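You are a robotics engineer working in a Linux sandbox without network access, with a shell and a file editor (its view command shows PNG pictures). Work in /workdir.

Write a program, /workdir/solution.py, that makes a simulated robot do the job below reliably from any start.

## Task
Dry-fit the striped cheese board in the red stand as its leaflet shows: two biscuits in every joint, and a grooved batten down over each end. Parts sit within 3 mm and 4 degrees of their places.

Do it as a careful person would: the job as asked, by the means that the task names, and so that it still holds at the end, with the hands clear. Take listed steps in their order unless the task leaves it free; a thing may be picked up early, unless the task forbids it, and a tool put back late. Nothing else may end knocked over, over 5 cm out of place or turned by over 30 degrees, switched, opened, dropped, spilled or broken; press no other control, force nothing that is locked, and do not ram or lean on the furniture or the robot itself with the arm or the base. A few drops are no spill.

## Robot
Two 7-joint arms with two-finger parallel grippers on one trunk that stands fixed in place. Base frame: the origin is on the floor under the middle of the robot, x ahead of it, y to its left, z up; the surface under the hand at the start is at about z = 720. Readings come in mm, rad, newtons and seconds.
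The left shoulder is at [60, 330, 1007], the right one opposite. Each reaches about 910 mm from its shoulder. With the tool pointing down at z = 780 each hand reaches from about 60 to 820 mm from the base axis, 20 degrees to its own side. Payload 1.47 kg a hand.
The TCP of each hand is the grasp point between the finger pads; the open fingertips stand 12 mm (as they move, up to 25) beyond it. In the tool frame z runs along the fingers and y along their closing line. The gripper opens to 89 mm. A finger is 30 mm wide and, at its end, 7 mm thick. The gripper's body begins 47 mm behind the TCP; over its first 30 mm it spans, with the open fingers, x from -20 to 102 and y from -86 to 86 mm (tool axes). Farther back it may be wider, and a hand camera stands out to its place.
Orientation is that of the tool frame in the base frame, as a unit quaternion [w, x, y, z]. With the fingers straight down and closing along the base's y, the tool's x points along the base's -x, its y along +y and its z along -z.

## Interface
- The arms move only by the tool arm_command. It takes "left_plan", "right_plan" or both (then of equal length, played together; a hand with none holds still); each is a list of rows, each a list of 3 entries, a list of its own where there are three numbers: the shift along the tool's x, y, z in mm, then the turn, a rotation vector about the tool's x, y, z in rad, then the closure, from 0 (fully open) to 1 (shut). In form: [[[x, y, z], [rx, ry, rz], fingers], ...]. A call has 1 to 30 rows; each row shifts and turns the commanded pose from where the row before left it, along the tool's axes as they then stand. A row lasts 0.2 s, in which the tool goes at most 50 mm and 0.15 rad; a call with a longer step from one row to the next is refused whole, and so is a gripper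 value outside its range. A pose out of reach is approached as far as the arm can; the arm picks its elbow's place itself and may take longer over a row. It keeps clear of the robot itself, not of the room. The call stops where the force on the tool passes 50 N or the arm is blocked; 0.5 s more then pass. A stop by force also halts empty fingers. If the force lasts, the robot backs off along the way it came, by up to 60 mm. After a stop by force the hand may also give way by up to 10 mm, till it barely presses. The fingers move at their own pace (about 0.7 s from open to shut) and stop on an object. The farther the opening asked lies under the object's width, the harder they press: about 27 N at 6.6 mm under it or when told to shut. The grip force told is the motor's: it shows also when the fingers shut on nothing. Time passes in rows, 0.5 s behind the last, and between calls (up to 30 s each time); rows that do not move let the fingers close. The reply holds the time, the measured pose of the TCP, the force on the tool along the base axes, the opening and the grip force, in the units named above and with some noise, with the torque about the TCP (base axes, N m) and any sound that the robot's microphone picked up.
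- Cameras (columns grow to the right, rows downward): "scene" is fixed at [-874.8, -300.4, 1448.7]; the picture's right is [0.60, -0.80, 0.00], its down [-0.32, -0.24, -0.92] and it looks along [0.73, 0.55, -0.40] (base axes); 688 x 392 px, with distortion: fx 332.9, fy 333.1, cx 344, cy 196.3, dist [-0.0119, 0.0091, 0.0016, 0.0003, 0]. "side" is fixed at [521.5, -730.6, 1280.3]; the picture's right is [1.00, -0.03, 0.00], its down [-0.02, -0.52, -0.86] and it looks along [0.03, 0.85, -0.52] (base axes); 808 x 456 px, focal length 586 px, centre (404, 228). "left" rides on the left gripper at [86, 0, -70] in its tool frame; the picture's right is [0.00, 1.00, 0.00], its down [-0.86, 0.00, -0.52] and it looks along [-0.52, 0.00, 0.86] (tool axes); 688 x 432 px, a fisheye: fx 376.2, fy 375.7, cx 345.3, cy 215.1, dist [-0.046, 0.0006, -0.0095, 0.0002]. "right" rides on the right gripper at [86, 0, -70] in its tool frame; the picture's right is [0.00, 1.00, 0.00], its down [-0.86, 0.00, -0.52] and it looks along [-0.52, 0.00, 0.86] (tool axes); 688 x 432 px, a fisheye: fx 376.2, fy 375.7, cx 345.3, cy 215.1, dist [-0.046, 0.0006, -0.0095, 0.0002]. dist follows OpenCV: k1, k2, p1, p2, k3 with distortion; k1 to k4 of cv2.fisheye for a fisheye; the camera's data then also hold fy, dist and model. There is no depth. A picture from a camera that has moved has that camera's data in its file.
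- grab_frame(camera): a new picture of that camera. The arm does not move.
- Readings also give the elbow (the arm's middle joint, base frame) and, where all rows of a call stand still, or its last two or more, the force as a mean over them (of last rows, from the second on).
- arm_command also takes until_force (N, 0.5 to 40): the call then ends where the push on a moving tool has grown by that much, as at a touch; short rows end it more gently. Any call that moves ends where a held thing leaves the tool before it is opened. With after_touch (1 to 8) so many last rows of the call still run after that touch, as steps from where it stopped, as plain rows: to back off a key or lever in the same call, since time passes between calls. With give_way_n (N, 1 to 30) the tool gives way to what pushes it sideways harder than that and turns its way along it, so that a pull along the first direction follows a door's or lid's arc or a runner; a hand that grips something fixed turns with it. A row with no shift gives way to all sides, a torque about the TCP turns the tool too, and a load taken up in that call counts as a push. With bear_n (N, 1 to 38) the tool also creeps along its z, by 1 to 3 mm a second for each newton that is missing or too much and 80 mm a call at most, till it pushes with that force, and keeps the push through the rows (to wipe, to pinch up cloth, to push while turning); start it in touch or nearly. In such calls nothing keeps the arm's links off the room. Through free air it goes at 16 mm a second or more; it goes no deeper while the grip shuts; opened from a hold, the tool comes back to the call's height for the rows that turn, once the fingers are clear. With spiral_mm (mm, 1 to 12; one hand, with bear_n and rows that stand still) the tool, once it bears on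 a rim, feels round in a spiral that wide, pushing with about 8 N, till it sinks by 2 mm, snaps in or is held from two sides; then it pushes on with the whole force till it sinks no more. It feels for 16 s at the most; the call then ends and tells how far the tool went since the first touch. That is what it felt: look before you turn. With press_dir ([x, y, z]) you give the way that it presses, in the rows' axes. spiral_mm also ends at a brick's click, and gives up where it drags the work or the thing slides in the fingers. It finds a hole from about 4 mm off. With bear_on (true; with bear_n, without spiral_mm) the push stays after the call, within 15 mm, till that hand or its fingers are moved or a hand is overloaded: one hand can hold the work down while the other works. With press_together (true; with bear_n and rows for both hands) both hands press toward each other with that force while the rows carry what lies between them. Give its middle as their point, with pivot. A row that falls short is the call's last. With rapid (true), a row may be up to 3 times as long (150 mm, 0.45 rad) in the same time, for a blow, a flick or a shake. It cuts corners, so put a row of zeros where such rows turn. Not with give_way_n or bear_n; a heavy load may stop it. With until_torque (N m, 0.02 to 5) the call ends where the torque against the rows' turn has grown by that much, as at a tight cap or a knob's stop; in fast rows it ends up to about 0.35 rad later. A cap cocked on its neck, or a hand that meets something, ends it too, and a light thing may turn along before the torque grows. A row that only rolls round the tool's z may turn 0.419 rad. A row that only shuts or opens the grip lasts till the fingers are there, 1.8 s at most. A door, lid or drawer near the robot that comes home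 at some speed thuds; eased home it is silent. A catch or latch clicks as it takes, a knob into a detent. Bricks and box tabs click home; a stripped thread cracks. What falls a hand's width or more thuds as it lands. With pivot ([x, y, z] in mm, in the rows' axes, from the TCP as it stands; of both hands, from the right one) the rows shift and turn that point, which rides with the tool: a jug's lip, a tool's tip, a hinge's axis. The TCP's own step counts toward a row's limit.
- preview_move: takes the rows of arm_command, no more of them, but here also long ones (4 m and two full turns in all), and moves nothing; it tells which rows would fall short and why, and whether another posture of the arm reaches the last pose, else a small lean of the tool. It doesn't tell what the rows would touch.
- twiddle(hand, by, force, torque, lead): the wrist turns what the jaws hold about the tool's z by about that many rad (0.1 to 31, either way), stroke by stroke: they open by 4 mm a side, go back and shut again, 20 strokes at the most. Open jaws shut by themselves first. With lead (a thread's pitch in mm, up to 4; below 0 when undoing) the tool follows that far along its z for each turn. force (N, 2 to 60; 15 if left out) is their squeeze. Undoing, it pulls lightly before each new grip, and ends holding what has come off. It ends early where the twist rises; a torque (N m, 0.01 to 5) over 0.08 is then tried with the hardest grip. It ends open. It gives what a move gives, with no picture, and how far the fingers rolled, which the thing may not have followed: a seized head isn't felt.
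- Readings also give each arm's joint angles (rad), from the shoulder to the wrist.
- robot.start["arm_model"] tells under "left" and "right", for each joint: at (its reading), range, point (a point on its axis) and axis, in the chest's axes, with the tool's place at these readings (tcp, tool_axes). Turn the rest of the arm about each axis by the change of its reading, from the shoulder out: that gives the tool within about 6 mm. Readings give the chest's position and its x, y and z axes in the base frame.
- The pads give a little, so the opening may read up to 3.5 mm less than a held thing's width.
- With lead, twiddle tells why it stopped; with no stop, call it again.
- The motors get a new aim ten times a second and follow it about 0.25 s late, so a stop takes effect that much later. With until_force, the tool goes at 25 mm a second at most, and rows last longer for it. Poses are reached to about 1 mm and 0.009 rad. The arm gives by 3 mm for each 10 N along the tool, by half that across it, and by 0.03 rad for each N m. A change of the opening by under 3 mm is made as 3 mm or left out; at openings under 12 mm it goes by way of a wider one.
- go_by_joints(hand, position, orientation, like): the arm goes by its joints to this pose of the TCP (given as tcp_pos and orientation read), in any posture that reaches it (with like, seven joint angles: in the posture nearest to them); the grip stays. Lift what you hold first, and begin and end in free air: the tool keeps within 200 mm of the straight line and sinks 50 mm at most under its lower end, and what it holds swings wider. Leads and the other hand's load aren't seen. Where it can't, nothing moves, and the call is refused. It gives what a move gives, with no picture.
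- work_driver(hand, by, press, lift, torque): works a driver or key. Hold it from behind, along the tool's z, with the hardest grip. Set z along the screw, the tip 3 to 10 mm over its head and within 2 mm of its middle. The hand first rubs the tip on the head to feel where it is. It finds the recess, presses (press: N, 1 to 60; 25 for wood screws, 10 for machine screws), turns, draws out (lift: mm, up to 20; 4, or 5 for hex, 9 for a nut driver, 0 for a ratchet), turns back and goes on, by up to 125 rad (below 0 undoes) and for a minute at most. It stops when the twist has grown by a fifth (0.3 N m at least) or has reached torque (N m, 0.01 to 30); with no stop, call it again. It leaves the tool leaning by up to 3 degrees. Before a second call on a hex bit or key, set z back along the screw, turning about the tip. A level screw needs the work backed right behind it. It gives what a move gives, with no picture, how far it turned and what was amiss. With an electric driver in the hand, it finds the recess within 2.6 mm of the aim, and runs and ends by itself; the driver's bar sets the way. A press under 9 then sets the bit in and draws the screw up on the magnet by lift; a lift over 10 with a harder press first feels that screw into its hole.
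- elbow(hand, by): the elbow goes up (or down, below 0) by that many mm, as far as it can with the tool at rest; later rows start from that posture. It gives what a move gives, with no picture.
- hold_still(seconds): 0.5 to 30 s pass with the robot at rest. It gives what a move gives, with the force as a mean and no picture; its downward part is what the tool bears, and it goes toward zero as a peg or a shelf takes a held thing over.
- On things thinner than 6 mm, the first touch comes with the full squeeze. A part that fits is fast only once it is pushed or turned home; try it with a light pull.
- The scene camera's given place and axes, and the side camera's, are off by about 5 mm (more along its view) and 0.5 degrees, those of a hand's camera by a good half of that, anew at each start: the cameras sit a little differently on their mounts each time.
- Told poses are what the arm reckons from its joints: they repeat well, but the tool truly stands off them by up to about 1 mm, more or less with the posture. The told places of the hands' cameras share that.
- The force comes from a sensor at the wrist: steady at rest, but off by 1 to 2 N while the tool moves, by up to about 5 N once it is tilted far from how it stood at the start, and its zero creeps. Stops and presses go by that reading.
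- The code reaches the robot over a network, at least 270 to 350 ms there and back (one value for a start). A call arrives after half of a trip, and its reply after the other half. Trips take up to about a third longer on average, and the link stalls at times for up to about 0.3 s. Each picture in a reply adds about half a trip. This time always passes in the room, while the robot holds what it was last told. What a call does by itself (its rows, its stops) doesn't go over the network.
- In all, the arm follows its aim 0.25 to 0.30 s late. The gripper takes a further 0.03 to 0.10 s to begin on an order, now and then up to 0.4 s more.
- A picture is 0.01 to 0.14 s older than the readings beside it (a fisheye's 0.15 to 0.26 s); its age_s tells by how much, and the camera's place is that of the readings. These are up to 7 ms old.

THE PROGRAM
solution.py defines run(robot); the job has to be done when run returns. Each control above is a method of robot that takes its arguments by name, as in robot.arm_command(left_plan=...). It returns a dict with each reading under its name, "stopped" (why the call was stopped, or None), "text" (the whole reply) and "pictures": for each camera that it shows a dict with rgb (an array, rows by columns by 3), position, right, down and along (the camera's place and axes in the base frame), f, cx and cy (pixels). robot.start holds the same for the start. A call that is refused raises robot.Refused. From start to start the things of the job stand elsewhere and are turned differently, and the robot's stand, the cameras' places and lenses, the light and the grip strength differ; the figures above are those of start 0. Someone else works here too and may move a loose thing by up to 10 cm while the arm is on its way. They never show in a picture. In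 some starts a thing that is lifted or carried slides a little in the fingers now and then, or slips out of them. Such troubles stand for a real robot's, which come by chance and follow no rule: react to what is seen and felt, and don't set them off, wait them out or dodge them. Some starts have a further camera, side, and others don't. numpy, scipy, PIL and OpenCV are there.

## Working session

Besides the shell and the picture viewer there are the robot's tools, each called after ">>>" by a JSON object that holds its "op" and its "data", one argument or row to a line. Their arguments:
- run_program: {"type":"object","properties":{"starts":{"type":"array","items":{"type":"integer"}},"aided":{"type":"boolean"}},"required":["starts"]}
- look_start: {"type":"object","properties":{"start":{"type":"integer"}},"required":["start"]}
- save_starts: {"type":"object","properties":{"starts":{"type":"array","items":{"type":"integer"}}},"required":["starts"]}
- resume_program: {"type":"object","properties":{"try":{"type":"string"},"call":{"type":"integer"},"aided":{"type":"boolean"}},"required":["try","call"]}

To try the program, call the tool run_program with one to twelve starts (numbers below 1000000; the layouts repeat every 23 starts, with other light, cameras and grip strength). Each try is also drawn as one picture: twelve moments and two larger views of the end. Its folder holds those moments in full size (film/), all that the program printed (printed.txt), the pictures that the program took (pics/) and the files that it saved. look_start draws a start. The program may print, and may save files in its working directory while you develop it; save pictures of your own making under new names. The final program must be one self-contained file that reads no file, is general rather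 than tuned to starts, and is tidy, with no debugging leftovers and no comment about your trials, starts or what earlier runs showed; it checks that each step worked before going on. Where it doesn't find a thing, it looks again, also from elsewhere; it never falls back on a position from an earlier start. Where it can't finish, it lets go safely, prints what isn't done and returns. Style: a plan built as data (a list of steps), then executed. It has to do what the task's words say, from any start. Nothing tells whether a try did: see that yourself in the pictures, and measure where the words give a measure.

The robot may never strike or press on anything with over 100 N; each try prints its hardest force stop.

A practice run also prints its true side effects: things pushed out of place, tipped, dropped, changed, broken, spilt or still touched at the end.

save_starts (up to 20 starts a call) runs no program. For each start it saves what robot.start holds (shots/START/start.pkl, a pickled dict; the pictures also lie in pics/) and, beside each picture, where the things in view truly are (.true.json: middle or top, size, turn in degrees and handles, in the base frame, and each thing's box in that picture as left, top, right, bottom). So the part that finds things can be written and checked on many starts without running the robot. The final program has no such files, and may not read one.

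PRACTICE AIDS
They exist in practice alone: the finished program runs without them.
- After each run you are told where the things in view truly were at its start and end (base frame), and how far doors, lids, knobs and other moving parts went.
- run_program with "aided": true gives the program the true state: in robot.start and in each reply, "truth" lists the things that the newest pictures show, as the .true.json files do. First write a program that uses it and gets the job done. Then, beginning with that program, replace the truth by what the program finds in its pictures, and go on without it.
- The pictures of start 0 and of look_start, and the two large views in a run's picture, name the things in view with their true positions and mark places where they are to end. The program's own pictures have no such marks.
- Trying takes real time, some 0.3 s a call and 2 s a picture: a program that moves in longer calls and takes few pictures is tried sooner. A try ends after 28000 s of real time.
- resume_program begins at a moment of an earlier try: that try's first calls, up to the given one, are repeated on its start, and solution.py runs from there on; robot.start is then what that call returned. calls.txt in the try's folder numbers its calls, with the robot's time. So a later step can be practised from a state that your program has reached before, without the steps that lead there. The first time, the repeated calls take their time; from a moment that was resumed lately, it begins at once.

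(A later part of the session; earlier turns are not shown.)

```bash
cd /workdir && cat src/28_arm.py src/30_hand.py src/40_plan.py
```

```text
# ---------------------------------------------------------------- the arm's joints

SHOULDER = np.array([60.0, 330.0, 1007.0])
WRIST_BEHIND, WRIST_OFFSET = 247.0, 76.0
EASY_STRETCH, MOST_STRETCH = 625.0, 643.0  # from the shoulder to the wrist joint; the arm is straight at 650


class Arm:
    """A model of the arm that foresees which posture a move of the tool leads to."""

    def __init__(self, start, side):
        model, chest = start["arm_model"][side], Pose(start["chest position"], np.transpose(start["chest axes"]))
        self.at, self.limits = np.array(model["at"]), np.array(model["range"])
        self.points, self.axes = chest.to_base(model["point"]), np.array(model["axis"]) @ chest.R.T
        self.tool = chest * Pose(model["tcp"], np.transpose(model["tool_axes"]))

    def place(self, joints):
        """The tool's pose, and a point on each joint's axis and its direction."""
        frame, points, axes = Pose(), [], []
        for point, axis, R in zip(self.points, self.axes, turn(self.axes * (joints - self.at)[:, None])):
            points.append(frame.to_base(point))
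            axes.append(frame.R @ axis)
            frame = frame * Pose(point - R @ point, R)
        return frame * self.tool, np.array(points), np.array(axes)

    def follow(self, joints, poses):
        """The posture in which the least joint motion through the poses ends; None if it gets cramped on the way."""
        for goal in poses:
            for _ in range(12):
                tool, points, axes = self.place(joints)
                error = np.concatenate([goal.p - tool.p, 300.0 * turn_between(tool.R, goal.R)])
                if np.linalg.norm(error) < 2.0:
                    break
                jacobian = np.vstack([np.cross(axes, tool.p - points).T, 300.0 * axes.T])
                step = jacobian.T @ np.linalg.solve(jacobian @ jacobian.T + 25.0 * np.eye(6), error)
                joints = joints + step / max(1.0, np.abs(step).max() / 0.2)
            else:
                return None
            elbow_low = points[3, 2] < (points[0, 2] + points[5, 2]) / 2 + 20.0
            if elbow_low or np.any(np.abs(joints - self.limits.mean(1)) > np.ptp(self.limits, axis=1) / 2 - 0.15):
                return None
        return joints


# ---------------------------------------------------------------- moving a hand

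FINGERS_DOWN = np.diag([1.0, -1.0, -1.0])
ROW_SHIFT, ROW_TURN, MOST_ROWS = 42.0, 0.14, 30
WIDE_BERTH = 15.0
REST_POSTURE = np.array([-0.1, 0.0, -0.1, 2.02, 0.0, 0.89, -0.2])  # the upper arm stands upright
FRESH_POSTURES = np.array([[-0.1, -0.3, -0.1, 2.15, 0.0, 0.89, -0.2], [0.7, -0.4, -0.9, 2.15, -0.3, 0.9, 0.0],
                           [-0.9, -0.4, 0.7, 2.15, 0.3, 0.9, -0.4]])  # elbow up, out and in


class Mishap(Exception):
    """Something went otherwise than planned; the step may be tried again."""


def orientation(azimuth, pitch, lean):
    """Fingers down and the camera toward the azimuth; then pitched sideways, and leant to point under the camera."""
    return Rotation.from_euler("ZXY", [azimuth, pitch, -lean]).as_matrix() @ FINGERS_DOWN


def stance_of(tool, azimuth_near):
    """A tool pose as position, azimuth, pitch and lean."""
    azimuth, pitch, lean = Rotation.from_matrix(tool.R @ FINGERS_DOWN).as_euler("ZXY")
    return np.array([*tool.p, azimuth_near + math.remainder(azimuth - azimuth_near, math.tau), pitch, -lean])


def between_pads(pose):
    """A pose in tool axes, centred and squared as the closing fingers leave it."""
    across = pose.R[:, np.abs(pose.R[1]).argmax()]
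    return Pose(pose.p * [1, 0, 1], turn(np.cross(across * np.sign(across[1]), [0, 1, 0])) @ pose.R)


class Hull:
    """Points over the gripper and its load, in tool axes, each with the room that it needs."""

    def __init__(self, opening, load=None):
        fingers = finger_boxes(opening)
        groups = [(fingers[:4], 6.0, 1.5), (fingers[4:], 14.0, 4.0), (BODY, 22.0, 6.0), ([load.box] if load else [], 8.0, 1.0)]
        clouds = [(box.points(spacing), room) for boxes, spacing, room in groups for box in boxes]
        self.points = np.concatenate([points for points, _ in clouds])
        self.room = np.concatenate([np.full(len(points), room) for points, room in clouds])


class Hand:
    """One arm with its gripper and camera."""

    def __init__(self, robot, side):
        self.robot, self.side = robot, side
        self.mirror = 1.0 if side == "left" else -1.0
        self.shoulder = SHOULDER * [1, self.mirror, 1]
        self.arm, self.mount, self.bench = Arm(robot.start, side), NOMINAL_MOUNT, None
        self.rest = self.arm.place(REST_POSTURE)[0]
        self.closure, self.load, self.grip_width, self.origin = 0.0, None, 0.0, None
        self.height_error = 0.0  # of the readings
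        self.read(robot.start)
        self.aim = self.tool
        self.azimuth = stance_of(self.tool, self.mirror * self.joints[6])[3]

    def read(self, reply):
        w, x, y, z = reply[self.side + "_orientation"]
        self.tool = Pose(reply[self.side + "_tcp_pos"], Rotation.from_quat([x, y, z, w]).as_matrix()).raised(-self.height_error)
        self.force = np.array(reply[self.side + "_ft_force"])
        self.opening = reply[self.side + "_gripper_width"]
        self.joints = np.array(reply[self.side + "_joint angles"])
        self.stopped = reply["stopped"]

    def allow_for(self, height_error):
        self.height_error += height_error
        self.tool, self.aim = self.tool.raised(-height_error), self.aim.raised(-height_error)

    # Room and reach

    def stretch(self, tool):
        wrist = tool.to_local(self.shoulder) + [0, 0, WRIST_BEHIND]
        return math.hypot(math.hypot(wrist[0], wrist[1]) - WRIST_OFFSET, wrist[2])

    def within_reach(self, tool):
        """The pose, drawn in toward the shoulder as far as it has to be."""
        while self.stretch(tool) > MOST_STRETCH:
            inward = (self.shoulder - tool.to_base([0, 0, -WRIST_BEHIND])) * [1, 1, 0.2]
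            tool = tool.shifted(2.0 * inward / np.linalg.norm(inward))
        return tool

    def clearance(self, tool, hull, obstacles):
        """The least room to spare between the bench or an obstacle and the gripper, its load or the forearm."""
        wrist = tool.to_base([0, 0, -WRIST_BEHIND])
        points = np.concatenate([tool.to_base(hull.points), wrist + np.outer([0.1, 0.2, 0.3], self.shoulder - wrist)])
        room = np.concatenate([hull.room, [55.0] * 3])
        least = min(WIDE_BERTH, np.min(points[:, 2] - room) - BENCH_Z)
        for box in obstacles:
            near = np.abs(points - box.pose.p).max(1) < np.linalg.norm(box.half) + room + WIDE_BERTH
            if near.any():
                least = min(least, np.min(box.distance(points[near]) - room[near]))
        return least

    def boxes(self):
        """The gripper as an obstacle for the other hand."""
        return [box.carried(self.tool) for box in BODY + finger_boxes(self.opening)]

    # Moves

    def play(self, poses, step=ROW_SHIFT, **options):
        """Takes the tool through the poses. A pose given twice makes it stand still for a row."""
        rows = []
        for pose in poses:
            start, spin = self.aim, Rotation.from_matrix(self.aim.R.T @ pose.R).as_rotvec()
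            count = max(1, math.ceil(max(np.linalg.norm(pose.p - start.p) / step, np.linalg.norm(spin) / ROW_TURN)))
            for k in range(1, count + 1):
                rows.append([self.aim.to_local(self.aim.p + (pose.p - start.p) / count).tolist(),
                             (spin / count).tolist(), self.closure])
                self.aim = Pose(start.p + (pose.p - start.p) * k / count, start.R @ turn(spin * k / count))
            self.azimuth = stance_of(pose, self.azimuth)[3]
        for first in range(0, len(rows), MOST_ROWS):
            self.read(self.robot.arm_command(**{self.side + "_plan": rows[first:first + MOST_ROWS]}, **options))
            if self.stopped:
                break
        if self.stopped or self.miss(self.aim) > 5.0:
            self.aim = self.tool
        self.check_load()

    def miss(self, goal):
        """How far the fingers, or the ends of a stave in them, are from where they should be."""
        return np.linalg.norm(goal.p - self.tool.p) + 60.0 * np.linalg.norm(turn_between(goal.R, self.tool.R))

    def check_load(self):
        if self.load and self.closure == 1.0 and self.opening < 0.5 * self.grip_width:
            name, self.load = self.load.kind.name, None
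            raise Mishap(f"the {name} has left the {self.side} hand")

    def routes(self, start, end):
        """Ways between two stances, two poses to a row: straight, or up, across and down at growing heights."""
        ways = [[start, end]]
        for lift in (0, 30, 60, 100, 150, 210):
            height = max(start[2], end[2]) + lift
            ways.append([start, *[np.where(np.arange(6) == 2, height, s) for s in (start, end)], end])
        for way in ways:
            legs = []
            for a, b in zip(way, way[1:]):
                rows = max(np.linalg.norm(b[:3] - a[:3]) / ROW_SHIFT, np.linalg.norm(b[3:] - a[3:]) / ROW_TURN)
                if rows > 1e-3:
                    stances = np.linspace(a, b, 2 * math.ceil(rows * 1.02) + 1)[1:]
                    legs.append([self.within_reach(Pose(s[:3], orientation(*s[3:]))) for s in stances])
            yield legs

    def way(self, start, azimuth, goal, obstacles):
        """The rows of the lowest way between two poses that gives the obstacles a wide berth."""
        hull = Hull(self.opening, self.load)
        ends = [(end.p, self.clearance(end, hull, obstacles)) for end in (start, goal)]
        best, best_spare = None, -np.inf
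        for legs in self.routes(stance_of(start, azimuth), stance_of(goal, -0.4 * self.mirror)):
            spare = 0.0
            for pose in itertools.chain(*legs):
                wanted = min(WIDE_BERTH, *[room + 0.3 * np.linalg.norm(pose.p - p) for p, room in ends]) - 1.0
                room = self.clearance(pose, hull, obstacles)
                spare = min(spare, room - wanted if room > min(0.0, ends[0][1] - 0.5) else -np.inf)
                if spare <= best_spare:
                    break
            if spare > best_spare:
                best, best_spare = legs, spare
            if spare == 0.0:
                break
        if best is None:
            raise Mishap(f"the {self.side} hand has no clear way")
        return [pose for leg in best for pose in (*leg[1::2], leg[-1])] + [goal]

    def ease(self, joints, poses):
        """0 if the arm gets cramped on its way through the poses, 1 if it does on its way back to rest, else 2."""
        joints = self.arm.follow(joints, poses)
        if joints is None:
            return 0
        home = next(self.routes(stance_of(poses[-1], -0.4 * self.mirror), stance_of(self.rest, 0.0)))
        joints = self.arm.follow(joints, itertools.chain(*home))
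        return 1 if joints is None or joints[5] < 0 else 2

    def travel(self, goal, obstacles, then=()):
        """Goes to a pose, from which it can then go through further ones. Where the arm would get cramped, it first
        takes a fresh posture."""
        goal = self.within_reach(goal)
        way, fresh = self.way(self.aim, self.azimuth, goal, obstacles), None
        best = self.ease(self.joints, [*way, *then])
        for posture in FRESH_POSTURES:
            if best < 2:
                ease = self.ease(posture, [*self.way(self.arm.place(posture)[0], 0.0, goal, obstacles), *then])
                best, fresh = (ease, posture) if ease > best else (best, fresh)
        if fresh is not None:
            self.take_posture(fresh, obstacles)
            way = self.way(self.aim, self.azimuth, goal, obstacles)
        self.play(way)
        if self.miss(goal) > 6.0:
            raise Mishap(f"the {self.side} hand did not arrive ({self.stopped or 'out of reach'})")

    def retire(self, obstacles):
        self.play(self.way(self.aim, self.azimuth, self.rest, obstacles))

    def take_posture(self, joints, obstacles):
        """Unwinds the arm, by way of its rest. If the robot finds no way from there, the arm stays as it is."""
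        self.retire(obstacles)
        tool = self.arm.place(joints)[0]
        x, y, z, w = Rotation.from_matrix(tool.R).as_quat().tolist()
        with contextlib.suppress(self.robot.Refused):
            self.read(self.robot.elbow(hand=self.side, by=100.0))
            self.read(self.robot.go_by_joints(hand=self.side, position=tool.raised(self.height_error).p.tolist(),
                                              orientation=[w, x, y, z], like=joints.tolist()))
            self.aim = tool if self.miss(tool) < 5.0 else self.tool
        self.check_load()

    def settle(self, goal, away, tolerance=0.7):
        """Goes to a nearby pose closely. Tiny moves stall in the joints, so each correction backs away first."""
        self.play([goal] * 3)
        for _ in range(2):
            if self.miss(goal) > tolerance:
                self.aim = self.tool
                self.play([goal.shifted(away * 10.0), goal, goal, goal])

    def feel(self, goal, force, step=4.0):
        """Goes to a pose slowly, and stops at a touch."""
        self.play([goal], step, until_force=force)
        return bool(self.stopped)

    def open(self, opening, wait=True):
        """Sets the opening, now or during the next move."""
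        self.closure, self.load = 1.0 - min(opening / FULL_OPENING, 1.0), None
        if wait and abs(self.opening - opening) > 2.0:
            self.play([self.aim])

    def shut(self, part, width):
        """Grips a part, given in the base frame, across this width."""
        self.closure = 1.0
        self.play([self.aim])
        if not -3.5 < self.opening - width < 2.0 or self.opening < 1.5:
            raise Mishap(f"the {self.side} hand did not get the {part.kind.name} (opening {self.opening:.1f})")
        self.load, self.grip_width = Part(part.kind, between_pads(self.tool.inverse() * part.pose)), width

    def held(self):
        return self.load.carried(self.tool)

    # Pictures

    def look_from(self, tool, obstacles, then=()):
        """A view from this tool pose, or from as far above it as there is room."""
        hull = Hull(self.opening, self.load)
        poses = (self.within_reach(tool.raised(height)) for height in range(0, 100, 8))
        self.travel(next((pose for pose in poses if self.clearance(pose, hull, obstacles) > 3.0), tool), obstacles, then)
        return self.view()

    def picture(self):
        return self.robot.grab_frame(camera=self.side)["pictures"][self.side]

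    def view(self, picture=None, tool=None):
        """A new view, or that of a picture taken earlier from this tool pose."""
        picture, tool = picture or self.picture(), tool or self.tool
        fingers = [box.grown(0.7).carried(tool) for box in finger_boxes(self.opening)]
        return View(picture, tool * self.mount, self.bench).behind(fingers)


# ---------------------------------------------------------------- choosing grips

SIDES = [Pose(R=np.round(R)) for R in Rotation.create_group("O").as_matrix()]
FINGER_ROOM = 6.0  # between each open finger and the part
LIFT = 35.0
TIPPED = (0, 8, -8, 15, -15, 22, -22)  # degrees by which the fingers may tip a stave on the bench as they shut
EASED = (0, 1, -1, 2, -2, 3, -3, 4, -4)  # degrees by which a part may be tilted on its way into a joint


@dataclass(eq=False)
class Grip:
    hand: Hand
    tool: Pose  # in the part's axes
    width: float
    depth: float
    cost: float


@dataclass(eq=False)
class Hold:
    """A grip on a part in one pose, which may be tilted from its resting pose for the arm to reach it."""
    grip: Grip
    part: Part
    tilt: float
    lift: float
    cost: float

    def tool(self, height=0.0):
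        return (tilted(self.part, self.tilt) * self.grip.tool).shifted(way_up(self.part, self.tilt) * height)

    @property
    def opening(self):
        return self.grip.width + 2 * FINGER_ROOM + self.part.free * STAVE[2] * abs(math.sin(math.radians(self.tilt)))

    def is_clear(self, obstacles):
        hull = Hull(self.opening)
        return all(self.grip.hand.clearance(self.tool(height), hull, obstacles) >= 0
                   for height in np.linspace(0, self.lift, 4))


def tilted(part, degrees):
    """A part's pose when it is tilted about the edge by which it rests or enters its joint."""
    if not degrees:
        return part.pose
    half, angle = part.kind.shape.half, math.radians(degrees)
    pivot, R = np.array([half[0] - 4.0, 0, -half[2]]), turn(np.eye(3)[part.kind.slack_axis] * angle)
    return part.pose * Pose(pivot - R @ pivot + UP * half[1] * abs(math.sin(angle)), R)


def way_up(part, degrees):
    """The direction in which a part is lifted: one that the fingers have tipped on the bench goes the way it leans."""
    return turn(part.pose.R[:, 0] * math.radians(degrees)) @ UP if part.free else UP


def side_grips(hands, kind, side, leans, spots):
    """Grips from the side that is the z of this frame, with the camera toward its x."""
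    half = np.abs(side.R.T) @ kind.shape.half
    body = np.concatenate([box.points(10.0) for box in BODY[:3]])
    for (i, lean), (j, (along, depth)) in itertools.product(enumerate(np.radians(leans)), enumerate(spots)):
        R = orientation(0, 0, lean)
        tips = np.array([along, 0, half[2] - depth + FINGER_WIDTH / 2 * abs(math.sin(lean))])
        tool = Pose(tips - FINGER_REACH * R[:, 2], R)
        _, down, ahead = (tool * NOMINAL_MOUNT).to_local(half * [1, 0, 1])
        if Box(Pose(), half).distance(tool.to_base(body)).min() > 5.0:
            cost = i + j + 4.0 * (abs(down) > 0.58 * ahead)
            yield from (Grip(hand, side * tool, 2 * half[1], depth, cost) for hand in hands)


def fitting_grips(hands, kind):
    """The grips with which a part can go into the board."""
    return [grip for twin in Part(kind, Pose()).twins() for grip in side_grips(hands, kind, twin, kind.leans, kind.spots)]


def carrying_grips(hands, part):
    """Grips from above on a part as it rests."""
    grips = []
    for side in SIDES:
        half = np.abs(side.R.T) @ part.kind.shape.half
        if (part.pose * side).R[2, 2] > 0.7 and half[1] < 20.0:
            spots = [(-share * half[0], min(19.0, 2 * half[2] - 2.0)) for share in ((0, 0.35, 0.7) if half[0] > 50 else (0,))]
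            grips += side_grips(hands, part.kind, side, (25, 12, 38, 0), spots)
    return grips


def holds(grips, parts, tilts, lift):
    """The ways in which these grips reach a part in one of these poses, straight up from it too; cheapest first."""
    found = []
    for part, tilt in itertools.product(parts, tilts):
        pose, rise = tilted(part, tilt), way_up(part, tilt) * lift
        for grip in grips:
            hand, tool = grip.hand, pose * grip.tool
            if tool.R[2, 2] < -0.3:
                stretch = max(hand.stretch(tool), hand.stretch(tool.shifted(rise)))
                if stretch <= MOST_STRETCH:
                    twist = abs(math.remainder(tool.yaw + 0.8 * hand.mirror, math.tau))
                    across = -hand.mirror * tool.p[1] / 200.0
                    strain = max(0.0, stretch - EASY_STRETCH) / 5.0 + max(0.0, twist - 1.0) + max(0.0, across)
                    found.append(Hold(grip, part, tilt, lift, strain + abs(tilt) * (0.25 if part.free else 3.0)))
    return sorted(found, key=lambda hold: hold.cost)


def taking_holds(grips, part):
    on_edge = part.kind.slack_axis == 0 and abs(part.pose.R[2, 2]) > 0.9
    return holds(grips, [part], (TIPPED if part.free else EASED) if on_edge else (0,), LIFT)


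def fitting_holds(grips, place):
    return holds(grips, [Part(place.kind, pose) for pose in place.twins()], EASED, place.kind.travel + 6.0)


@dataclass
class Transfer:
    take: Hold
    put: Hold

    @property
    def cost(self):
        return self.take.grip.cost + self.take.cost + self.put.cost


def cheapest_transfer(takes, puts, obstacles):
    """The cheapest pair of holds with the same grip that both keep clear."""
    by_grip, clear = {}, functools.cache(lambda hold: hold.is_clear(obstacles))
    for put in puts:
        by_grip.setdefault(put.grip, []).append(put)
    transfers = [Transfer(take, put) for take in takes for put in by_grip.get(take.grip, ())]
    return next((t for t in sorted(transfers, key=lambda t: t.cost) if clear(t.take) and clear(t.put)), None)


def plan_fitting(hands, part, place, obstacles):
    """How one hand brings a part from where it is to its place in the board, if any can."""
    grips = fitting_grips(hands, part.kind)
    return cheapest_transfer(taking_holds(grips, part), fitting_holds(grips, place), obstacles)


def free_spots(bare, obstacles, kind):
    """Places on the bare bench where a part could stand, each with the room round it."""
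    grid = PlanView.grid(BENCH_Z)
    free = bare & ~np.any([box.distance(grid + UP * (box.pose.p[2] - BENCH_Z)) < 0 for box in obstacles], axis=0)
    room = distance_transform_edt(free) * PlanView.PITCH
    outline = kind.shape.box(Pose()).points(20.0)
    nudges = np.array(list(itertools.product(range(0, 40, 10), range(0, 50, 10))))
    for yaw, *corner in itertools.product(np.radians(range(0, 360, 30)), range(500, 680, 40), range(-300, 450, 50)):
        points = (corner + nudges)[:, None] + Pose.level(np.zeros(3), yaw).to_base(outline)[:, :2]
        rooms = map_coordinates(room, ((points - PlanView.place(0, 0)) / PlanView.PITCH).T, order=0).min(0)
        if rooms.max() > 16.0:
            middle = [*(corner + nudges[rooms.argmax()]), BENCH_Z + kind.shape.half[2]]
            yield Part(kind, Pose.level(middle, yaw), free=True), rooms.max()


def best_grips(candidates, obstacles, count=3):
    """A few cheap, clear holds for each hand and way round."""
    groups = {}
    for hold in sorted(candidates, key=lambda hold: hold.grip.cost + hold.cost):
        group = groups.setdefault((hold.grip.hand, *np.sign(np.round(hold.grip.tool.R[:, 1]))), {})
        if len(group) < count and hold.grip not in group and hold.is_clear(obstacles):
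            group[hold.grip] = hold
    return [hold for group in groups.values() for hold in group.values()]


def plan_setting_aside(takes, place, spots, hands, obstacles, later_obstacles):
    """How a part gets to one of these spots on the bench, from where it can later go to its place."""
    fits = best_grips(fitting_holds(fitting_grips(hands, place.kind), place), later_obstacles)
    options = []
    for spot, room in spots:
        downs = [Transfer(take, put) for take in takes for put in holds([take.grip], [spot], (0,), LIFT)]
        ups = [Transfer(take, fit) for fit in fits for take in holds([fit.grip], [spot], (0,), LIFT)]
        if downs and ups:
            down, up = min(downs, key=lambda t: t.cost), min(ups, key=lambda t: t.cost)
            options.append((down.cost + up.cost + max(0.0, 60.0 - room) / 8.0, down, up))
    return next((down for _, down, up in sorted(options, key=lambda option: option[0])
                 if down.put.is_clear(obstacles) and up.take.is_clear(later_obstacles)), None)
```

```bash
cd /workdir && sed -n 1,330p src/50_job.py
```

```text
# ---------------------------------------------------------------- the job

# Where the hands look from: x, y, z and lean in degrees. The later rounds are for what the first doesn't show.
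SURVEY_ROUNDS = [{"left": [(580, 400, 1020, 42), (580, 170, 1020, 42)], "right": [(580, -350, 1020, 42), (580, -120, 1020, 42)]},
                 {"left": [(690, 330, 1010, 36), (520, 60, 980, 30)], "right": [(690, -250, 1040, 36), (520, -250, 980, 30)]}]
SIDE_STEP = np.array([-45.0, 0.0, 0.0])  # toward the robot, to see past a held part
SEARCH = [(0, across) for across in (0, 0.9, -0.9, 1.8, -1.8, 2.7, -2.7)]  # along and across the board
BATTEN_SEARCH = (*SEARCH[:3], (1.2, 0), (-1.2, 0), *SEARCH[3:5], (1.2, 1), (1.2, -1))
SEATED = 5.5  # a part that misses its joint stops twice as high
BATTEN_STAND_OFF = 2.5
FOLLOW = 0.4  # the share of its offset across the board that a stave passes on to the next
TOLERANCE = {STAVE_SHAPE: 1.6, BISCUIT_SHAPE: 2.3, BATTEN_SHAPE: 2.2}  # beyond which a part is set right
ATTEMPTS = 5


def eased(hand, part):
    """The tool pose that brings the held part to this pose, tilted no more than the arm's reach asks for."""
    tools = [tilted(part, tilt) * hand.load.pose.inverse() for tilt in EASED]
    return next((tool for tool in tools if hand.stretch(tool) <= MOST_STRETCH), min(tools, key=hand.stretch))


def looking_at(hand, R, point, distance):
    """The tool pose of this orientation from which the camera looks straight at a point."""
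    camera = Pose(R=R) * hand.mount
    return Pose(point - camera.to_base([0, 0, distance]), R)


class Job:
    def __init__(self, robot):
        self.hands = [Hand(robot, side) for side in ("left", "right")]
        self.steps = leaflet_steps()
        self.stand, self.rack, self.holder = None, None, None
        self.bare = np.zeros((len(PlanView.X), len(PlanView.Y)), bool)
        self.loose = []
        self.fitted = {}  # for each step done, its part as seen, in the stand's axes
        self.put_in = {}  # for each step whose part has gone in, the hold by which it did
        self.active = None

    # The scene

    def board(self, without=None):
        """The parts that have been put in."""
        return [self.fitted.get(step, step.part).carried(self.stand) for step in self.put_in if step is not without]

    def open_steps(self):
        return [step for step in self.steps if step not in self.fitted]

    def fixtures(self):
        return [box for box in (self.stand and STAND_SHAPE.box(self.stand), self.rack, self.holder) if box]

    def obstacles(self, without=None):
        """Everything on the bench but a loose part or that of a step."""
        return self.fixtures() + [part.box for part in self.loose + self.board(without) if part is not without]

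    def use(self, hand):
        """Makes room for this hand."""
        if self.active not in (None, hand):
            self.active.retire(self.obstacles())
        self.active = hand

    def get_ready(self):
        for hand in self.hands:
            hand.retire(self.obstacles())

    def overview(self, hand, stations):
        """Views of the bench from above. The first ones also show where the camera sits on the hand."""
        self.use(hand)
        hand.open(FULL_OPENING)
        shots = []
        for *point, lean in stations:
            hand.travel(Pose(point, orientation(0, 0, math.radians(lean))), self.obstacles())
            shots.append((hand.picture(), hand.tool))
        if hand.mount is NOMINAL_MOUNT:
            mount, share = calibrate_mount([picture for picture, _ in shots])
            if share < 0.5:
                raise Mishap(f"the {hand.side} camera does not show the fingers clearly")
            hand.mount = mount
            hand.bench = PlanView(hand.view(*shots[-1])).bench
        return [hand.view(*shot).behind([part.box for part in self.board()]) for shot in shots]

    def survey(self):
        """Finds the stand and the parts that are not in it yet. If any is missing, it looks again from elsewhere."""
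        views, wanted = [], [step.part.kind for step in self.open_steps()]
        for stations in SURVEY_ROUNDS:
            for hand in sorted(self.hands, key=lambda hand: hand is not self.active):
                views += self.overview(hand, stations[hand.side])
            survey = Survey(views)
            self.stand, self.rack = self.stand or survey.stand(), self.rack or survey.rack()
            if self.stand and self.rack:
                self.loose = survey.parts(wanted, self.rack, self.holder, [part.box for part in self.board()])
                if len(self.loose) == len(wanted):
                    break
        if not (self.stand and self.rack):
            raise Mishap("the stand or the biscuit rack is not to be seen")
        self.holder = self.holder or holder_of([part for part in self.loose if part.kind is GROOVED_BATTEN])
        self.bare |= survey.bare
        for part in self.loose:
            self.bare |= part.free & (part.box.distance(PlanView.grid(part.pose.p[2])) < 30)

    def take_bearings(self, hand):
        """Looks closely at the stand, whose height is known, to learn how far the hand's readings are off in height."""
        self.use(hand)
        hand.open(STAVE[1], wait=False)
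        R = orientation(-hand.mirror * math.pi / 2, 0, math.radians(38))
        view = hand.look_from(looking_at(hand, R, self.stand.p, 250.0), self.obstacles())
        pose, share = locate([view.behind([part.box for part in self.loose])], STAND_SHAPE, self.stand,
                             [8, 6, 5, 0, 0, 0.015], [3, 3, 3, 0.004, 0.004, 0.008], BENCH_Z + STAND[2] - 6.0)
        if share < 0.5:
            raise Mishap("the stand is not to be seen clearly")
        hand.allow_for(pose.p[2] - self.stand.p[2])
        self.stand = squared(pose, self.stand.p[2])

    def recover(self):
        """After a mishap: empties the hand, draws it back and finds all parts anew."""
        self.clear_hand()
        self.survey()

    def clear_hand(self):
        hand = self.active
        if hand and hand.load:
            self.put_back(hand)
        elif hand:
            hand.open(hand.opening + 2 * FINGER_ROOM if hand.closure == 1.0 and hand.opening > 1.0 else hand.opening)
            hand.play([hand.within_reach(hand.aim.raised(70.0))], 20.0)

    # Taking a part

    def sight(self, view, part):
        """Where a resting part is in a close picture."""
        if part.kind is GROOVED_BATTEN:
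            return locate_standing_batten([view], part.pose.p, 6.0)
        shift = (min(25.0, part.kind.shape.half[0] / 3), 7.0, 7.0)
        return locate_resting([view], part.kind.shape, part.pose, shift, 0.08, part.floor)

    def look_before_taking(self, hold):
        """Looks at the part from above its grip, and tells whether it is near enough to where it was thought to be."""
        hand, part = hold.grip.hand, hold.part
        self.use(hand)
        hand.open(hold.opening, wait=False)
        top = part.pose.p + UP * (part.box.corners()[:, 2].max() - part.pose.p[2])
        distance = 205.0 if part.kind.shape is STAVE_SHAPE else 165.0
        view = hand.look_from(looking_at(hand, hold.tool().R, top, distance), self.obstacles(), [hold.tool(LIFT), hold.tool()])
        pose, share = self.sight(view, part)
        if share < 0.45:
            raise Mishap(f"the {part.kind.name} is not where it was seen")
        turned, part.pose = np.linalg.norm(turn_between(part.pose.R, pose.R)), squared(pose, part.pose.p[2])
        return turned < 0.15

    def is_still_there(self, hold, strict):
        """Goes over the part and makes sure that nobody has moved it meanwhile."""
        hand, part = hold.grip.hand, hold.part
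        hand.travel(hold.tool(hold.grip.depth + 8.0), self.obstacles())
        pose, share = locate_resting([hand.view()], part.kind.shape, part.pose, 5.0, 0.04, part.floor, whole=strict)
        return share > (0.42 if strict else 0.3) and np.linalg.norm((pose.p - part.pose.p)[:2]) < 4.0

    def take(self, hold):
        """Grips the part from above it and lifts it."""
        hand, part = hold.grip.hand, hold.part
        self.grasp(hold)
        self.loose.remove(part)
        hand.origin = hold
        hand.play([hand.aim.shifted(way_up(part, hold.tilt) * hold.lift)], 12.0)

    def grasp(self, hold):
        hand, part = hold.grip.hand, hold.part
        if hand.feel(hold.tool(), 5.0):
            raise Mishap(f"the {hand.side} hand met something on its way down to the {part.kind.name}")
        hand.shut(Part(part.kind, tilted(part, hold.tilt)), hold.grip.width)

    def fetch(self, part, plan):
        """Plans a transfer of a part, looks at the part, plans again if need be, and takes it."""
        for looks in range(4):
            transfer = plan()
            if transfer is None:
                return None
            if self.look_before_taking(transfer.take) and self.is_still_there(transfer.take, strict=looks < 2):
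                self.take(transfer.take)
                return transfer
        raise Mishap(f"the looks at the {part.kind.name} disagree")

    def let_go(self, hand, depth):
        hand.open(hand.grip_width + 2 * FINGER_ROOM)
        hand.play([hand.aim.raised(depth + 12.0)], 20.0)

    # Setting a part aside

    def obstacles_at(self, step, without):
        """What will be in the way when it is this step's turn."""
        earlier = self.steps[:self.steps.index(step)]
        due = {other.part.kind for other in earlier} - {other.part.kind for other in self.steps[len(earlier):]}
        return (self.fixtures() + [other.part.carried(self.stand).box.grown([0, 6, 0]) for other in earlier]
                + [part.box for part in self.loose if part is not without and part.kind not in due])

    def plan_aside(self, takes, part, step):
        obstacles = self.obstacles(part)
        return plan_setting_aside(takes, step.part.carried(self.stand), free_spots(self.bare, obstacles, part.kind),
                                  self.hands, obstacles, self.obstacles_at(step, part))

    def set_aside(self, part, step):
        """Stands a part on the bench where it can be taken up for its step."""
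        def plan():
            grips = fitting_grips(self.hands, part.kind) + carrying_grips(self.hands, part)
            return self.plan_aside(best_grips(taking_holds(grips, part), self.obstacles(part)), part, step)

        transfer = self.fetch(part, plan)
        return transfer and self.set_down(transfer.put)

    def set_down(self, hold, height=15.0):
        hand, spot = hold.grip.hand, hold.part
        tool = tilted(spot, hold.tilt) * hand.load.pose.inverse()
        hand.travel(tool.raised(height), self.obstacles(), [tool])
        hand.feel(tool.raised(-6.0), 3.0, 2.0)
        moved = Part(spot.kind, squared(hand.held().pose, spot.pose.p[2]), free=True)
        self.loose.append(moved)
        self.let_go(hand, hold.grip.depth)
        return moved

    def put_back(self, hand):
        """Puts a held biscuit back in the rack, and another part on the bench."""
        hold, kind = hand.origin, hand.load.kind
        hand.play([hand.within_reach(hand.aim.raised(min(kind.travel + 20.0, 1100.0 - hand.aim.p[2])))], 12.0)
        if kind is OVAL_BISCUIT:
            hand.travel(eased(hand, Part(kind, hold.part.pose.raised(30.0))), self.obstacles())
            self.search(hand, hold.part, 26.0, SEARCH)
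            return self.let_go(hand, hold.grip.depth)
        grip = Grip(hand, hand.load.pose.inverse(), hold.grip.width, hold.grip.depth, 0.0)
        step = next(step for step in self.open_steps() if step.part.kind is kind)
        transfer = self.plan_aside([Hold(grip, hand.held(), 0, 0.0, 0.0)], hand.load, step)
        if transfer is None and not hold.part.free:
            raise Mishap(f"there is no room to put the {kind.name} down")
        self.set_down(transfer.put if transfer else hold, 45.0)

    def stave_steps(self):
        """Each loose stave with the step that it is meant for: of two alike, the harder one to get goes first."""
        pairs, left = [], sorted(self.loose, key=lambda part: -part.pose.p[0])
        for step in self.steps:
            part = next((part for part in left if part.kind is step.part.kind), None)
            if step not in self.fitted and part and part.kind.shape is STAVE_SHAPE:
                pairs.append((part, step))
                left.remove(part)
        return pairs

    def bring_out_staves(self):
        """Moves the staves that the rising board would shut in."""
        for part, step in self.stave_steps()[1:]:
            if not plan_fitting(self.hands, part, step.part.carried(self.stand), self.obstacles_at(step, part)):
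                self.set_aside(part, step)

    # Fitting a part

    def stand_in(self, view):
        """The stand's pose as this picture shows it."""
        view = view.behind([part.box for part in self.board()])
        pose, share = locate_top([view], STAND_SHAPE, self.stand, (7.0, 4.0, 0.0), 0.015, whole=False)
        return squared(pose, self.stand.p[2]) if share > 0.4 else self.stand

    def seat_in(self, view, step):
        """The stand's axes as the joint for this step has them in this picture. A biscuit goes by the stave under it;
        a stave does so in part, to keep the board from wandering off the stand's middle."""
        staves = [part.pose for part in self.fitted.values() if part.kind.shape is STAVE_SHAPE]
        if not staves or step.part.kind is GROOVED_BATTEN:
            return self.stand_in(view)
        top, expected = staves[-1], self.stand * staves[-1]
        pose, share = locate_top([view], STAVE_SHAPE, expected, 5.0, 0.025, whole=False)
        if share < 0.4:
            raise Mishap("the board is not to be seen clearly")
        follow = 1.0 if step.part.kind is OVAL_BISCUIT else FOLLOW
        return squared(pose, expected.p[2]) * top.inverse() * Pose.level([0, follow * top.p[1], 0], follow * top.yaw)

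    def take_aim(self, hold, step):
        """Looks at the held part and the board together. Returns the part at its place, as seen."""
        hand, kind, pose = hold.grip.hand, hold.part.kind, hold.part.pose
        beside = SIDE_STEP + UP * (kind.travel + 14.0)
        if kind is OVAL_BISCUIT:
            back = -hold.tool().R[:, 2] @ self.stand.R[:, 0]
            beside = UP * 55.0 + self.stand.R[:, 0] * (math.copysign(SLOT_OFFSET, back) - step.part.pose.p[0])
        way_in = [eased(hand, Part(kind, pose.raised(height))) for height in np.linspace(kind.travel + 4.0, 0, 3)]
        view = hand.look_from(pose.shifted(beside) * hand.load.pose.inverse(), self.obstacles(), way_in)
        expected = hand.held().pose
        seen, share = locate_held(view, kind.shape, expected)
        if share > 0.4:
            hand.load.pose = between_pads(hand.tool.inverse() * seen)
        if share <= 0.4 or (kind is GROOVED_BATTEN and np.linalg.norm(seen.p - expected.p) > 4.0):
            raise Mishap(f"the {kind.name} has slid in the fingers")
        return hold.part.carried(self.seat_in(view.behind([hand.held().box.grown(1.5)]), step) * self.stand.inverse())

    def lower(self, hand, goal, start, end, force):
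        """Lowers the held part, feeling its way, between two heights over a pose. Returns the height it got to."""
        hand.settle(eased(hand, Part(goal.kind, goal.pose.raised(start))), UP)
        hand.feel(eased(hand, Part(goal.kind, goal.pose.raised(end))), force, 2.0 if start - end < 30 else 5.0)
        return hand.held().pose.p[2] - goal.pose.p[2]

    def search(self, hand, goal, start, nudges):
        """Lowers the held part onto a pose, and tries a little beside it while it stops short."""
        for along, across in nudges:
            height = self.lower(hand, Part(goal.kind, goal.pose * Pose([along, across, 0])), start, -6.0, goal.kind.push)
            if height < SEATED:
                return True
            start = min(start, height + 5.0)
        return False

    def seat(self, hand, goal):
        """Puts the held part into its joint. A batten slides down a little off the board and closes up at the foot."""
        kind, start = goal.kind, goal.kind.travel + 4.0
        if kind is not GROOVED_BATTEN:
            return self.search(hand, goal, start, SEARCH)
        foot = POCKET_DEPTH + 4.0
        for k, (_, across) in enumerate(SEARCH):
            off = Part(kind, goal.pose * Pose([-BATTEN_STAND_OFF - 0.5 * k, across, 0]))
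            height = self.lower(hand, off, start, foot, kind.push)
            if height < foot + 3.0:
                return self.search(hand, goal, foot, BATTEN_SEARCH)
            start = height + 5.0
        return False

    def see_fitted(self, step, aside):
        """Looks at a part that has been put in. Returns its pose and its place as seen, or None."""
        hold = self.put_in[step]
        hand, kind, meant = hold.grip.hand, hold.part.kind, hold.part
        top = meant.pose.raised(kind.shape.half[2]).p
        tool = looking_at(hand, hold.tool().R, top, 215.0 if kind.shape is STAVE_SHAPE else 170.0)
        view = hand.look_from(tool.shifted(SIDE_STEP * aside), self.obstacles())
        axes = self.seat_in(view.behind([meant.box]), step) if kind is OVAL_BISCUIT else self.stand_in(view)
        place = axes * self.stand.inverse() * meant.pose
        if kind is OVAL_BISCUIT:
            pose, share = locate([view], kind.shape, place, [4, 0.6, 0, 0, 0, 0], [3, 0.4, 0.7, 0.02, 0.02, 0.004], place.p[2] - 1.0)
        else:
            pose, share = locate_top([view], kind.shape, place, (8.0, 4.0, 4.0), 0.03)
        return (squared(pose, place.p[2]), place) if share > 0.4 else None
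```

```bash
cd /workdir && sed -n 331,700p src/50_job.py; cat dev/h.py
```

```text
    def check(self, step):
        """Makes sure that a part sits in its place, and sets it right where two looks show that it doesn't."""
        hold, kind = self.put_in[step], step.part.kind
        self.use(hold.grip.hand)
        hold.grip.hand.open(hold.grip.width + 2 * FINGER_ROOM, wait=False)
        for tries_left in (2, 1, 0):
            looks = []
            for aside in (2.0, 1.0, 1.5) if kind is OVAL_BISCUIT else (0.0, 1.0, 0.5):
                look = self.see_fitted(step, aside) if len(looks) < 2 else None
                if look:
                    seen, place = look
                    offset, twist = (seen.p - place.p) @ self.stand.R, turn_between(place.R, seen.R)
                    if abs(offset[0]) < (TOLERANCE[kind.shape] if tries_left else 3.0):
                        self.fitted[step] = Part(kind, Pose(step.part.pose.p + offset, turn(twist) @ step.part.pose.R))
                        return
                    looks.append((Part(kind, seen), offset[0]))
            if not looks or not tries_left:
                break
            self.set_right(step, *looks[0])
        raise Mishap(f"the {kind.name} is not seen in its place")

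    def set_right(self, step, part, offset):
        """Takes hold of a part in the board again and moves it back along the board by its offset."""
        hold = Hold(self.put_in[step].grip, part, self.put_in[step].tilt, 0.0, 0.0)
        hand = hold.grip.hand
        hand.travel(hold.tool(hold.grip.depth + 8.0), self.obstacles(step))
        self.grasp(hold)
        hand.play([hand.aim.raised(4.0)])
        self.lower(hand, Part(part.kind, part.pose.shifted(-offset * self.stand.R[:, 0])), 4.0, -6.0, part.kind.push)
        self.let_go(hand, hold.grip.depth)

    def fetch_for(self, step):
        """Gets a part for this step into a hand that can fit it."""
        kind, place = step.part.kind, step.part.carried(self.stand)
        parts = [part for part in self.loose if part.kind is kind]
        parts.sort(key=lambda part: part.pose.p[0] * (1 if kind is GROOVED_BATTEN else -1))
        if not parts:
            raise Mishap(f"no {kind.name} is to be seen")
        transfer = None
        for part in parts:
            transfer = transfer or self.fetch(part, lambda: plan_fitting(self.hands, part, place, self.obstacles(part)))
        if transfer is None:
            part = self.set_aside(parts[0], step)
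            transfer = part and self.fetch(part, lambda: plan_fitting(self.hands, part, place, self.obstacles(part)))
        if transfer is None:
            raise Mishap(f"no hand can fit the {kind.name}")
        return transfer.put

    def insert(self, step):
        """Fetches a part for this step and puts it in."""
        if step.part.kind.shape is STAVE_SHAPE:
            self.bring_out_staves()
        hold = self.fetch_for(step)
        hand, kind = hold.grip.hand, step.part.kind
        for _ in range(2):
            goal = self.take_aim(hold, step)
            if self.seat(hand, goal):
                self.put_in[step] = hold
                return self.let_go(hand, hold.grip.depth)
            hand.play([eased(hand, Part(kind, goal.pose.raised(kind.travel + 10.0)))], 12.0)
        raise Mishap(f"the {kind.name} does not go in")

    def fit(self, step):
        """Does a step and checks it. A part that went in counts as fallen out again if none is missing on the bench."""
        kind = step.part.kind
        if [part.kind for part in self.loose].count(kind) == [other.part.kind for other in self.open_steps()].count(kind):
            self.put_in.pop(step, None)
        if step not in self.put_in:
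            self.insert(step)
        self.check(step)


def run(robot):
    job = Job(robot)
    plan = [("bring the hands to the bench", job.get_ready),
            ("find the parts", job.survey),
            *[(f"take the {hand.side} hand's bearings", functools.partial(job.take_bearings, hand)) for hand in job.hands[::-1]],
            *[(f"fit {step.name}", functools.partial(job.fit, step)) for step in job.steps],
            ("see that the first batten has stayed in its place", functools.partial(job.check, job.steps[-2])),
            ("take the hands away", job.get_ready)]
    for done, (name, action) in enumerate(plan):
        for attempt in range(ATTEMPTS):
            try:
                if attempt:
                    job.recover()
                action()
                break
            except (Mishap, robot.Refused) as trouble:
                print(f"{name}: {trouble}")
        else:
            for last_action in (job.clear_hand, job.get_ready):
                with contextlib.suppress(Mishap, robot.Refused):
                    last_action()
            print("Not done: " + "; ".join(name for name, _ in plan[done:]))
            return
    print("The board is dry-fitted.")


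# ======== dev harness: logging only
import pickle as _pk, time as _time, traceback as _tb
np.set_printoptions(precision=1,suppress=True,linewidth=200)
_LOG=None; _N={'call':0,'pic':0,'t':0.0,'img':0}; _FITS=[]; _TR={}
def _log(*a):
    print('%4d %6.1f'%(_N['call'],_N['t']),*a,file=_LOG,flush=True)
def _d(pose,ref):
    d=ref.inverse()*pose; return 'd%s r%s'%(d.p,(1000*Rotation.from_matrix(d.R).as_rotvec()).round())
class _Robot:
    def __init__(s,r): s._r=r; s.start=r.start; s.Refused=r.Refused
    def __getattr__(s,name):
        f=getattr(s._r,name)
        def g(**k):
            d=f(**k); _N['call']+=1; _N['t']=d.get('time_s',_N['t'])
            if name=='grab_frame':
                _N['pic']=_N['call']; _N['truth']=d.get('truth'); _TR[_N['call']]=d.get('truth')
            if d.get('stopped') or 'ound' in d['text'] : _log('   !',name,{a:b for a,b in k.items() if 'plan' not in a},str(d.get('stopped'))[:70],[l for l in d['text'].split('\n') if 'ound' in l])
            return d
        return g
def _wrap(obj,name,after=None,before=None):
    f=obj[name] if isinstance(obj,dict) else getattr(obj,name)
    def g(*a,**k):
        if before: before(*a,**k)
        try: r=f(*a,**k)
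        except Mishap as e:
            if not getattr(e,'seen',0): _log('   MISHAP in',name,e); e.seen=1
            raise
        if after: after(r,*a,**k)
        return r
    if isinstance(obj,dict): obj[name]=g
    else: setattr(obj,name,g)
_SH={id(STAND_SHAPE):'stand',id(STAVE_SHAPE):'stave',id(BISCUIT_SHAPE):'biscuit',id(BATTEN_SHAPE):'batten',id(BATTEN_END):'batten'}
def _after_locate(r,views,shape,guess,slack,leeway,floor=BENCH_Z+2,whole=True):
    if _N.get('quiet'): return
    v=views[0]
    T=_N.get('truth') or []; T=T.get('things',T) if isinstance(T,dict) else T
    T=sorted([t for t in T if isinstance(t,dict) and _SH[id(shape)] in t.get('name','') and 'centre' in t],key=lambda t:np.linalg.norm(t['centre']-r[0].p))
    tr=' TRUE%s err%s yaw%s tilt%s'%(np.array(T[0]['centre']).astype(int),r[0].p-T[0]['centre'],T[0].get('yaw'),T[0].get('tilt')) if T else ''
    _log('      fit',_SH[id(shape)],'pic',getattr(v,'n',None),_d(r[0],guess),'q%.2f'%r[1],tr)
    _FITS.append(dict(n=getattr(v,'n',None),cam=(v.camera.p,v.camera.R),clear=cv2.imencode('.png',np.minimum(v.clear/2,255).astype(np.uint8))[1],shape=_SH[id(shape)],guess=(guess.p,guess.R),pose=(r[0].p,r[0].R),q=r[1],slack=slack,leeway=leeway,floor=floor))
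_wrap(globals(),'locate',_after_locate)
def _tag(r,h,*a,**k): r.n=_N['pic']
_wrap(Hand,'view',_tag)
def _st(t):
    s=stance_of(t,0); return '%s az%d pi%d le%d'%(s[:3],*np.degrees(s[3:]).round())
_wrap(Hand,'travel',lambda r,h,goal,*a,**k:_log('    travel',h.side,_st(h.tool),'miss %.1f'%h.miss(h.aim),'q',h.joints))
_wrap(Hand,'settle',lambda r,h,goal,*a,**k:_log('    settle',h.tool.p-goal.p,'miss %.1f'%h.miss(goal),'f',h.force))
_wrap(Hand,'feel',lambda r,h,goal,*a,**k:_log('    feel',r,h.tool.p-goal.p,'f',h.force,'w',h.opening))
_wrap(Hand,'shut',lambda r,h,*a,**k:_log('    shut w',h.opening,'f',h.force,'err',h.tool.p-h.aim.p))
_wrap(Hand,'play')
_wrap(Hand,'take_posture',lambda r,h,like,o:_log('    posture',h.side,h.joints,'like',like))
_wrap(Job,'lower',lambda r,*a,**k:_log('   lower -> %.1f'%r))
_wrap(Job,'see_fitted',lambda r,j,*a,**k:_log('   check',r and (r[0].p-r[1].p)@j.stand.R))
_wrap(Job,'check'); _wrap(Job,'put_back',None,lambda j,h:_log('PUTBACK'))
_wrap(Job,'recover',None,lambda j:_log('RECOVER',j.active.side,_st(j.active.tool),'w',j.active.opening))
_wrap(Job,'take_aim',lambda r,j,hold,step:_log('   aim',(r.pose.p-hold.part.pose.p)@j.stand.R,'%.0f'%(1000*turn_between(hold.part.pose.R,r.pose.R)[2])))
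_wrap(Job,'fit',None,lambda j,step:_log('STEP',step.name))
_wrap(Job,'set_aside',None,lambda j,part,step:_log('ASIDE',part.kind.name,part.pose.p))
_wrap(Job,'take',None,lambda j,hold:_log('  take',hold.part.kind.name,hold.part.pose.p,'yaw %.1f'%np.degrees(hold.part.pose.yaw),hold.grip.hand.side,'tilt',hold.tilt))
def _sv(r,j):
    _N['quiet']=0; _log('SURVEY stand',j.stand.p,'%.1f'%np.degrees(j.stand.yaw),[(p.kind.name[:3],p.pose.p.round().tolist(),round(np.degrees(p.pose.yaw))) for p in j.loose])
_wrap(Job,'survey',_sv,lambda j:_N.update(quiet=1))
_run=run
def run(robot):
    global _LOG
    _LOG=open('log.txt','w')
    try: _run(_Robot(robot))
    except Exception: _log(_tb.format_exc()); print(_tb.format_exc()[-600:])
    print('calls',_N['call'],'t',_N['t'])
    _pk.dump(_FITS,open('fits.pkl','wb')); _pk.dump(_TR,open('truth.pkl','wb'))
```

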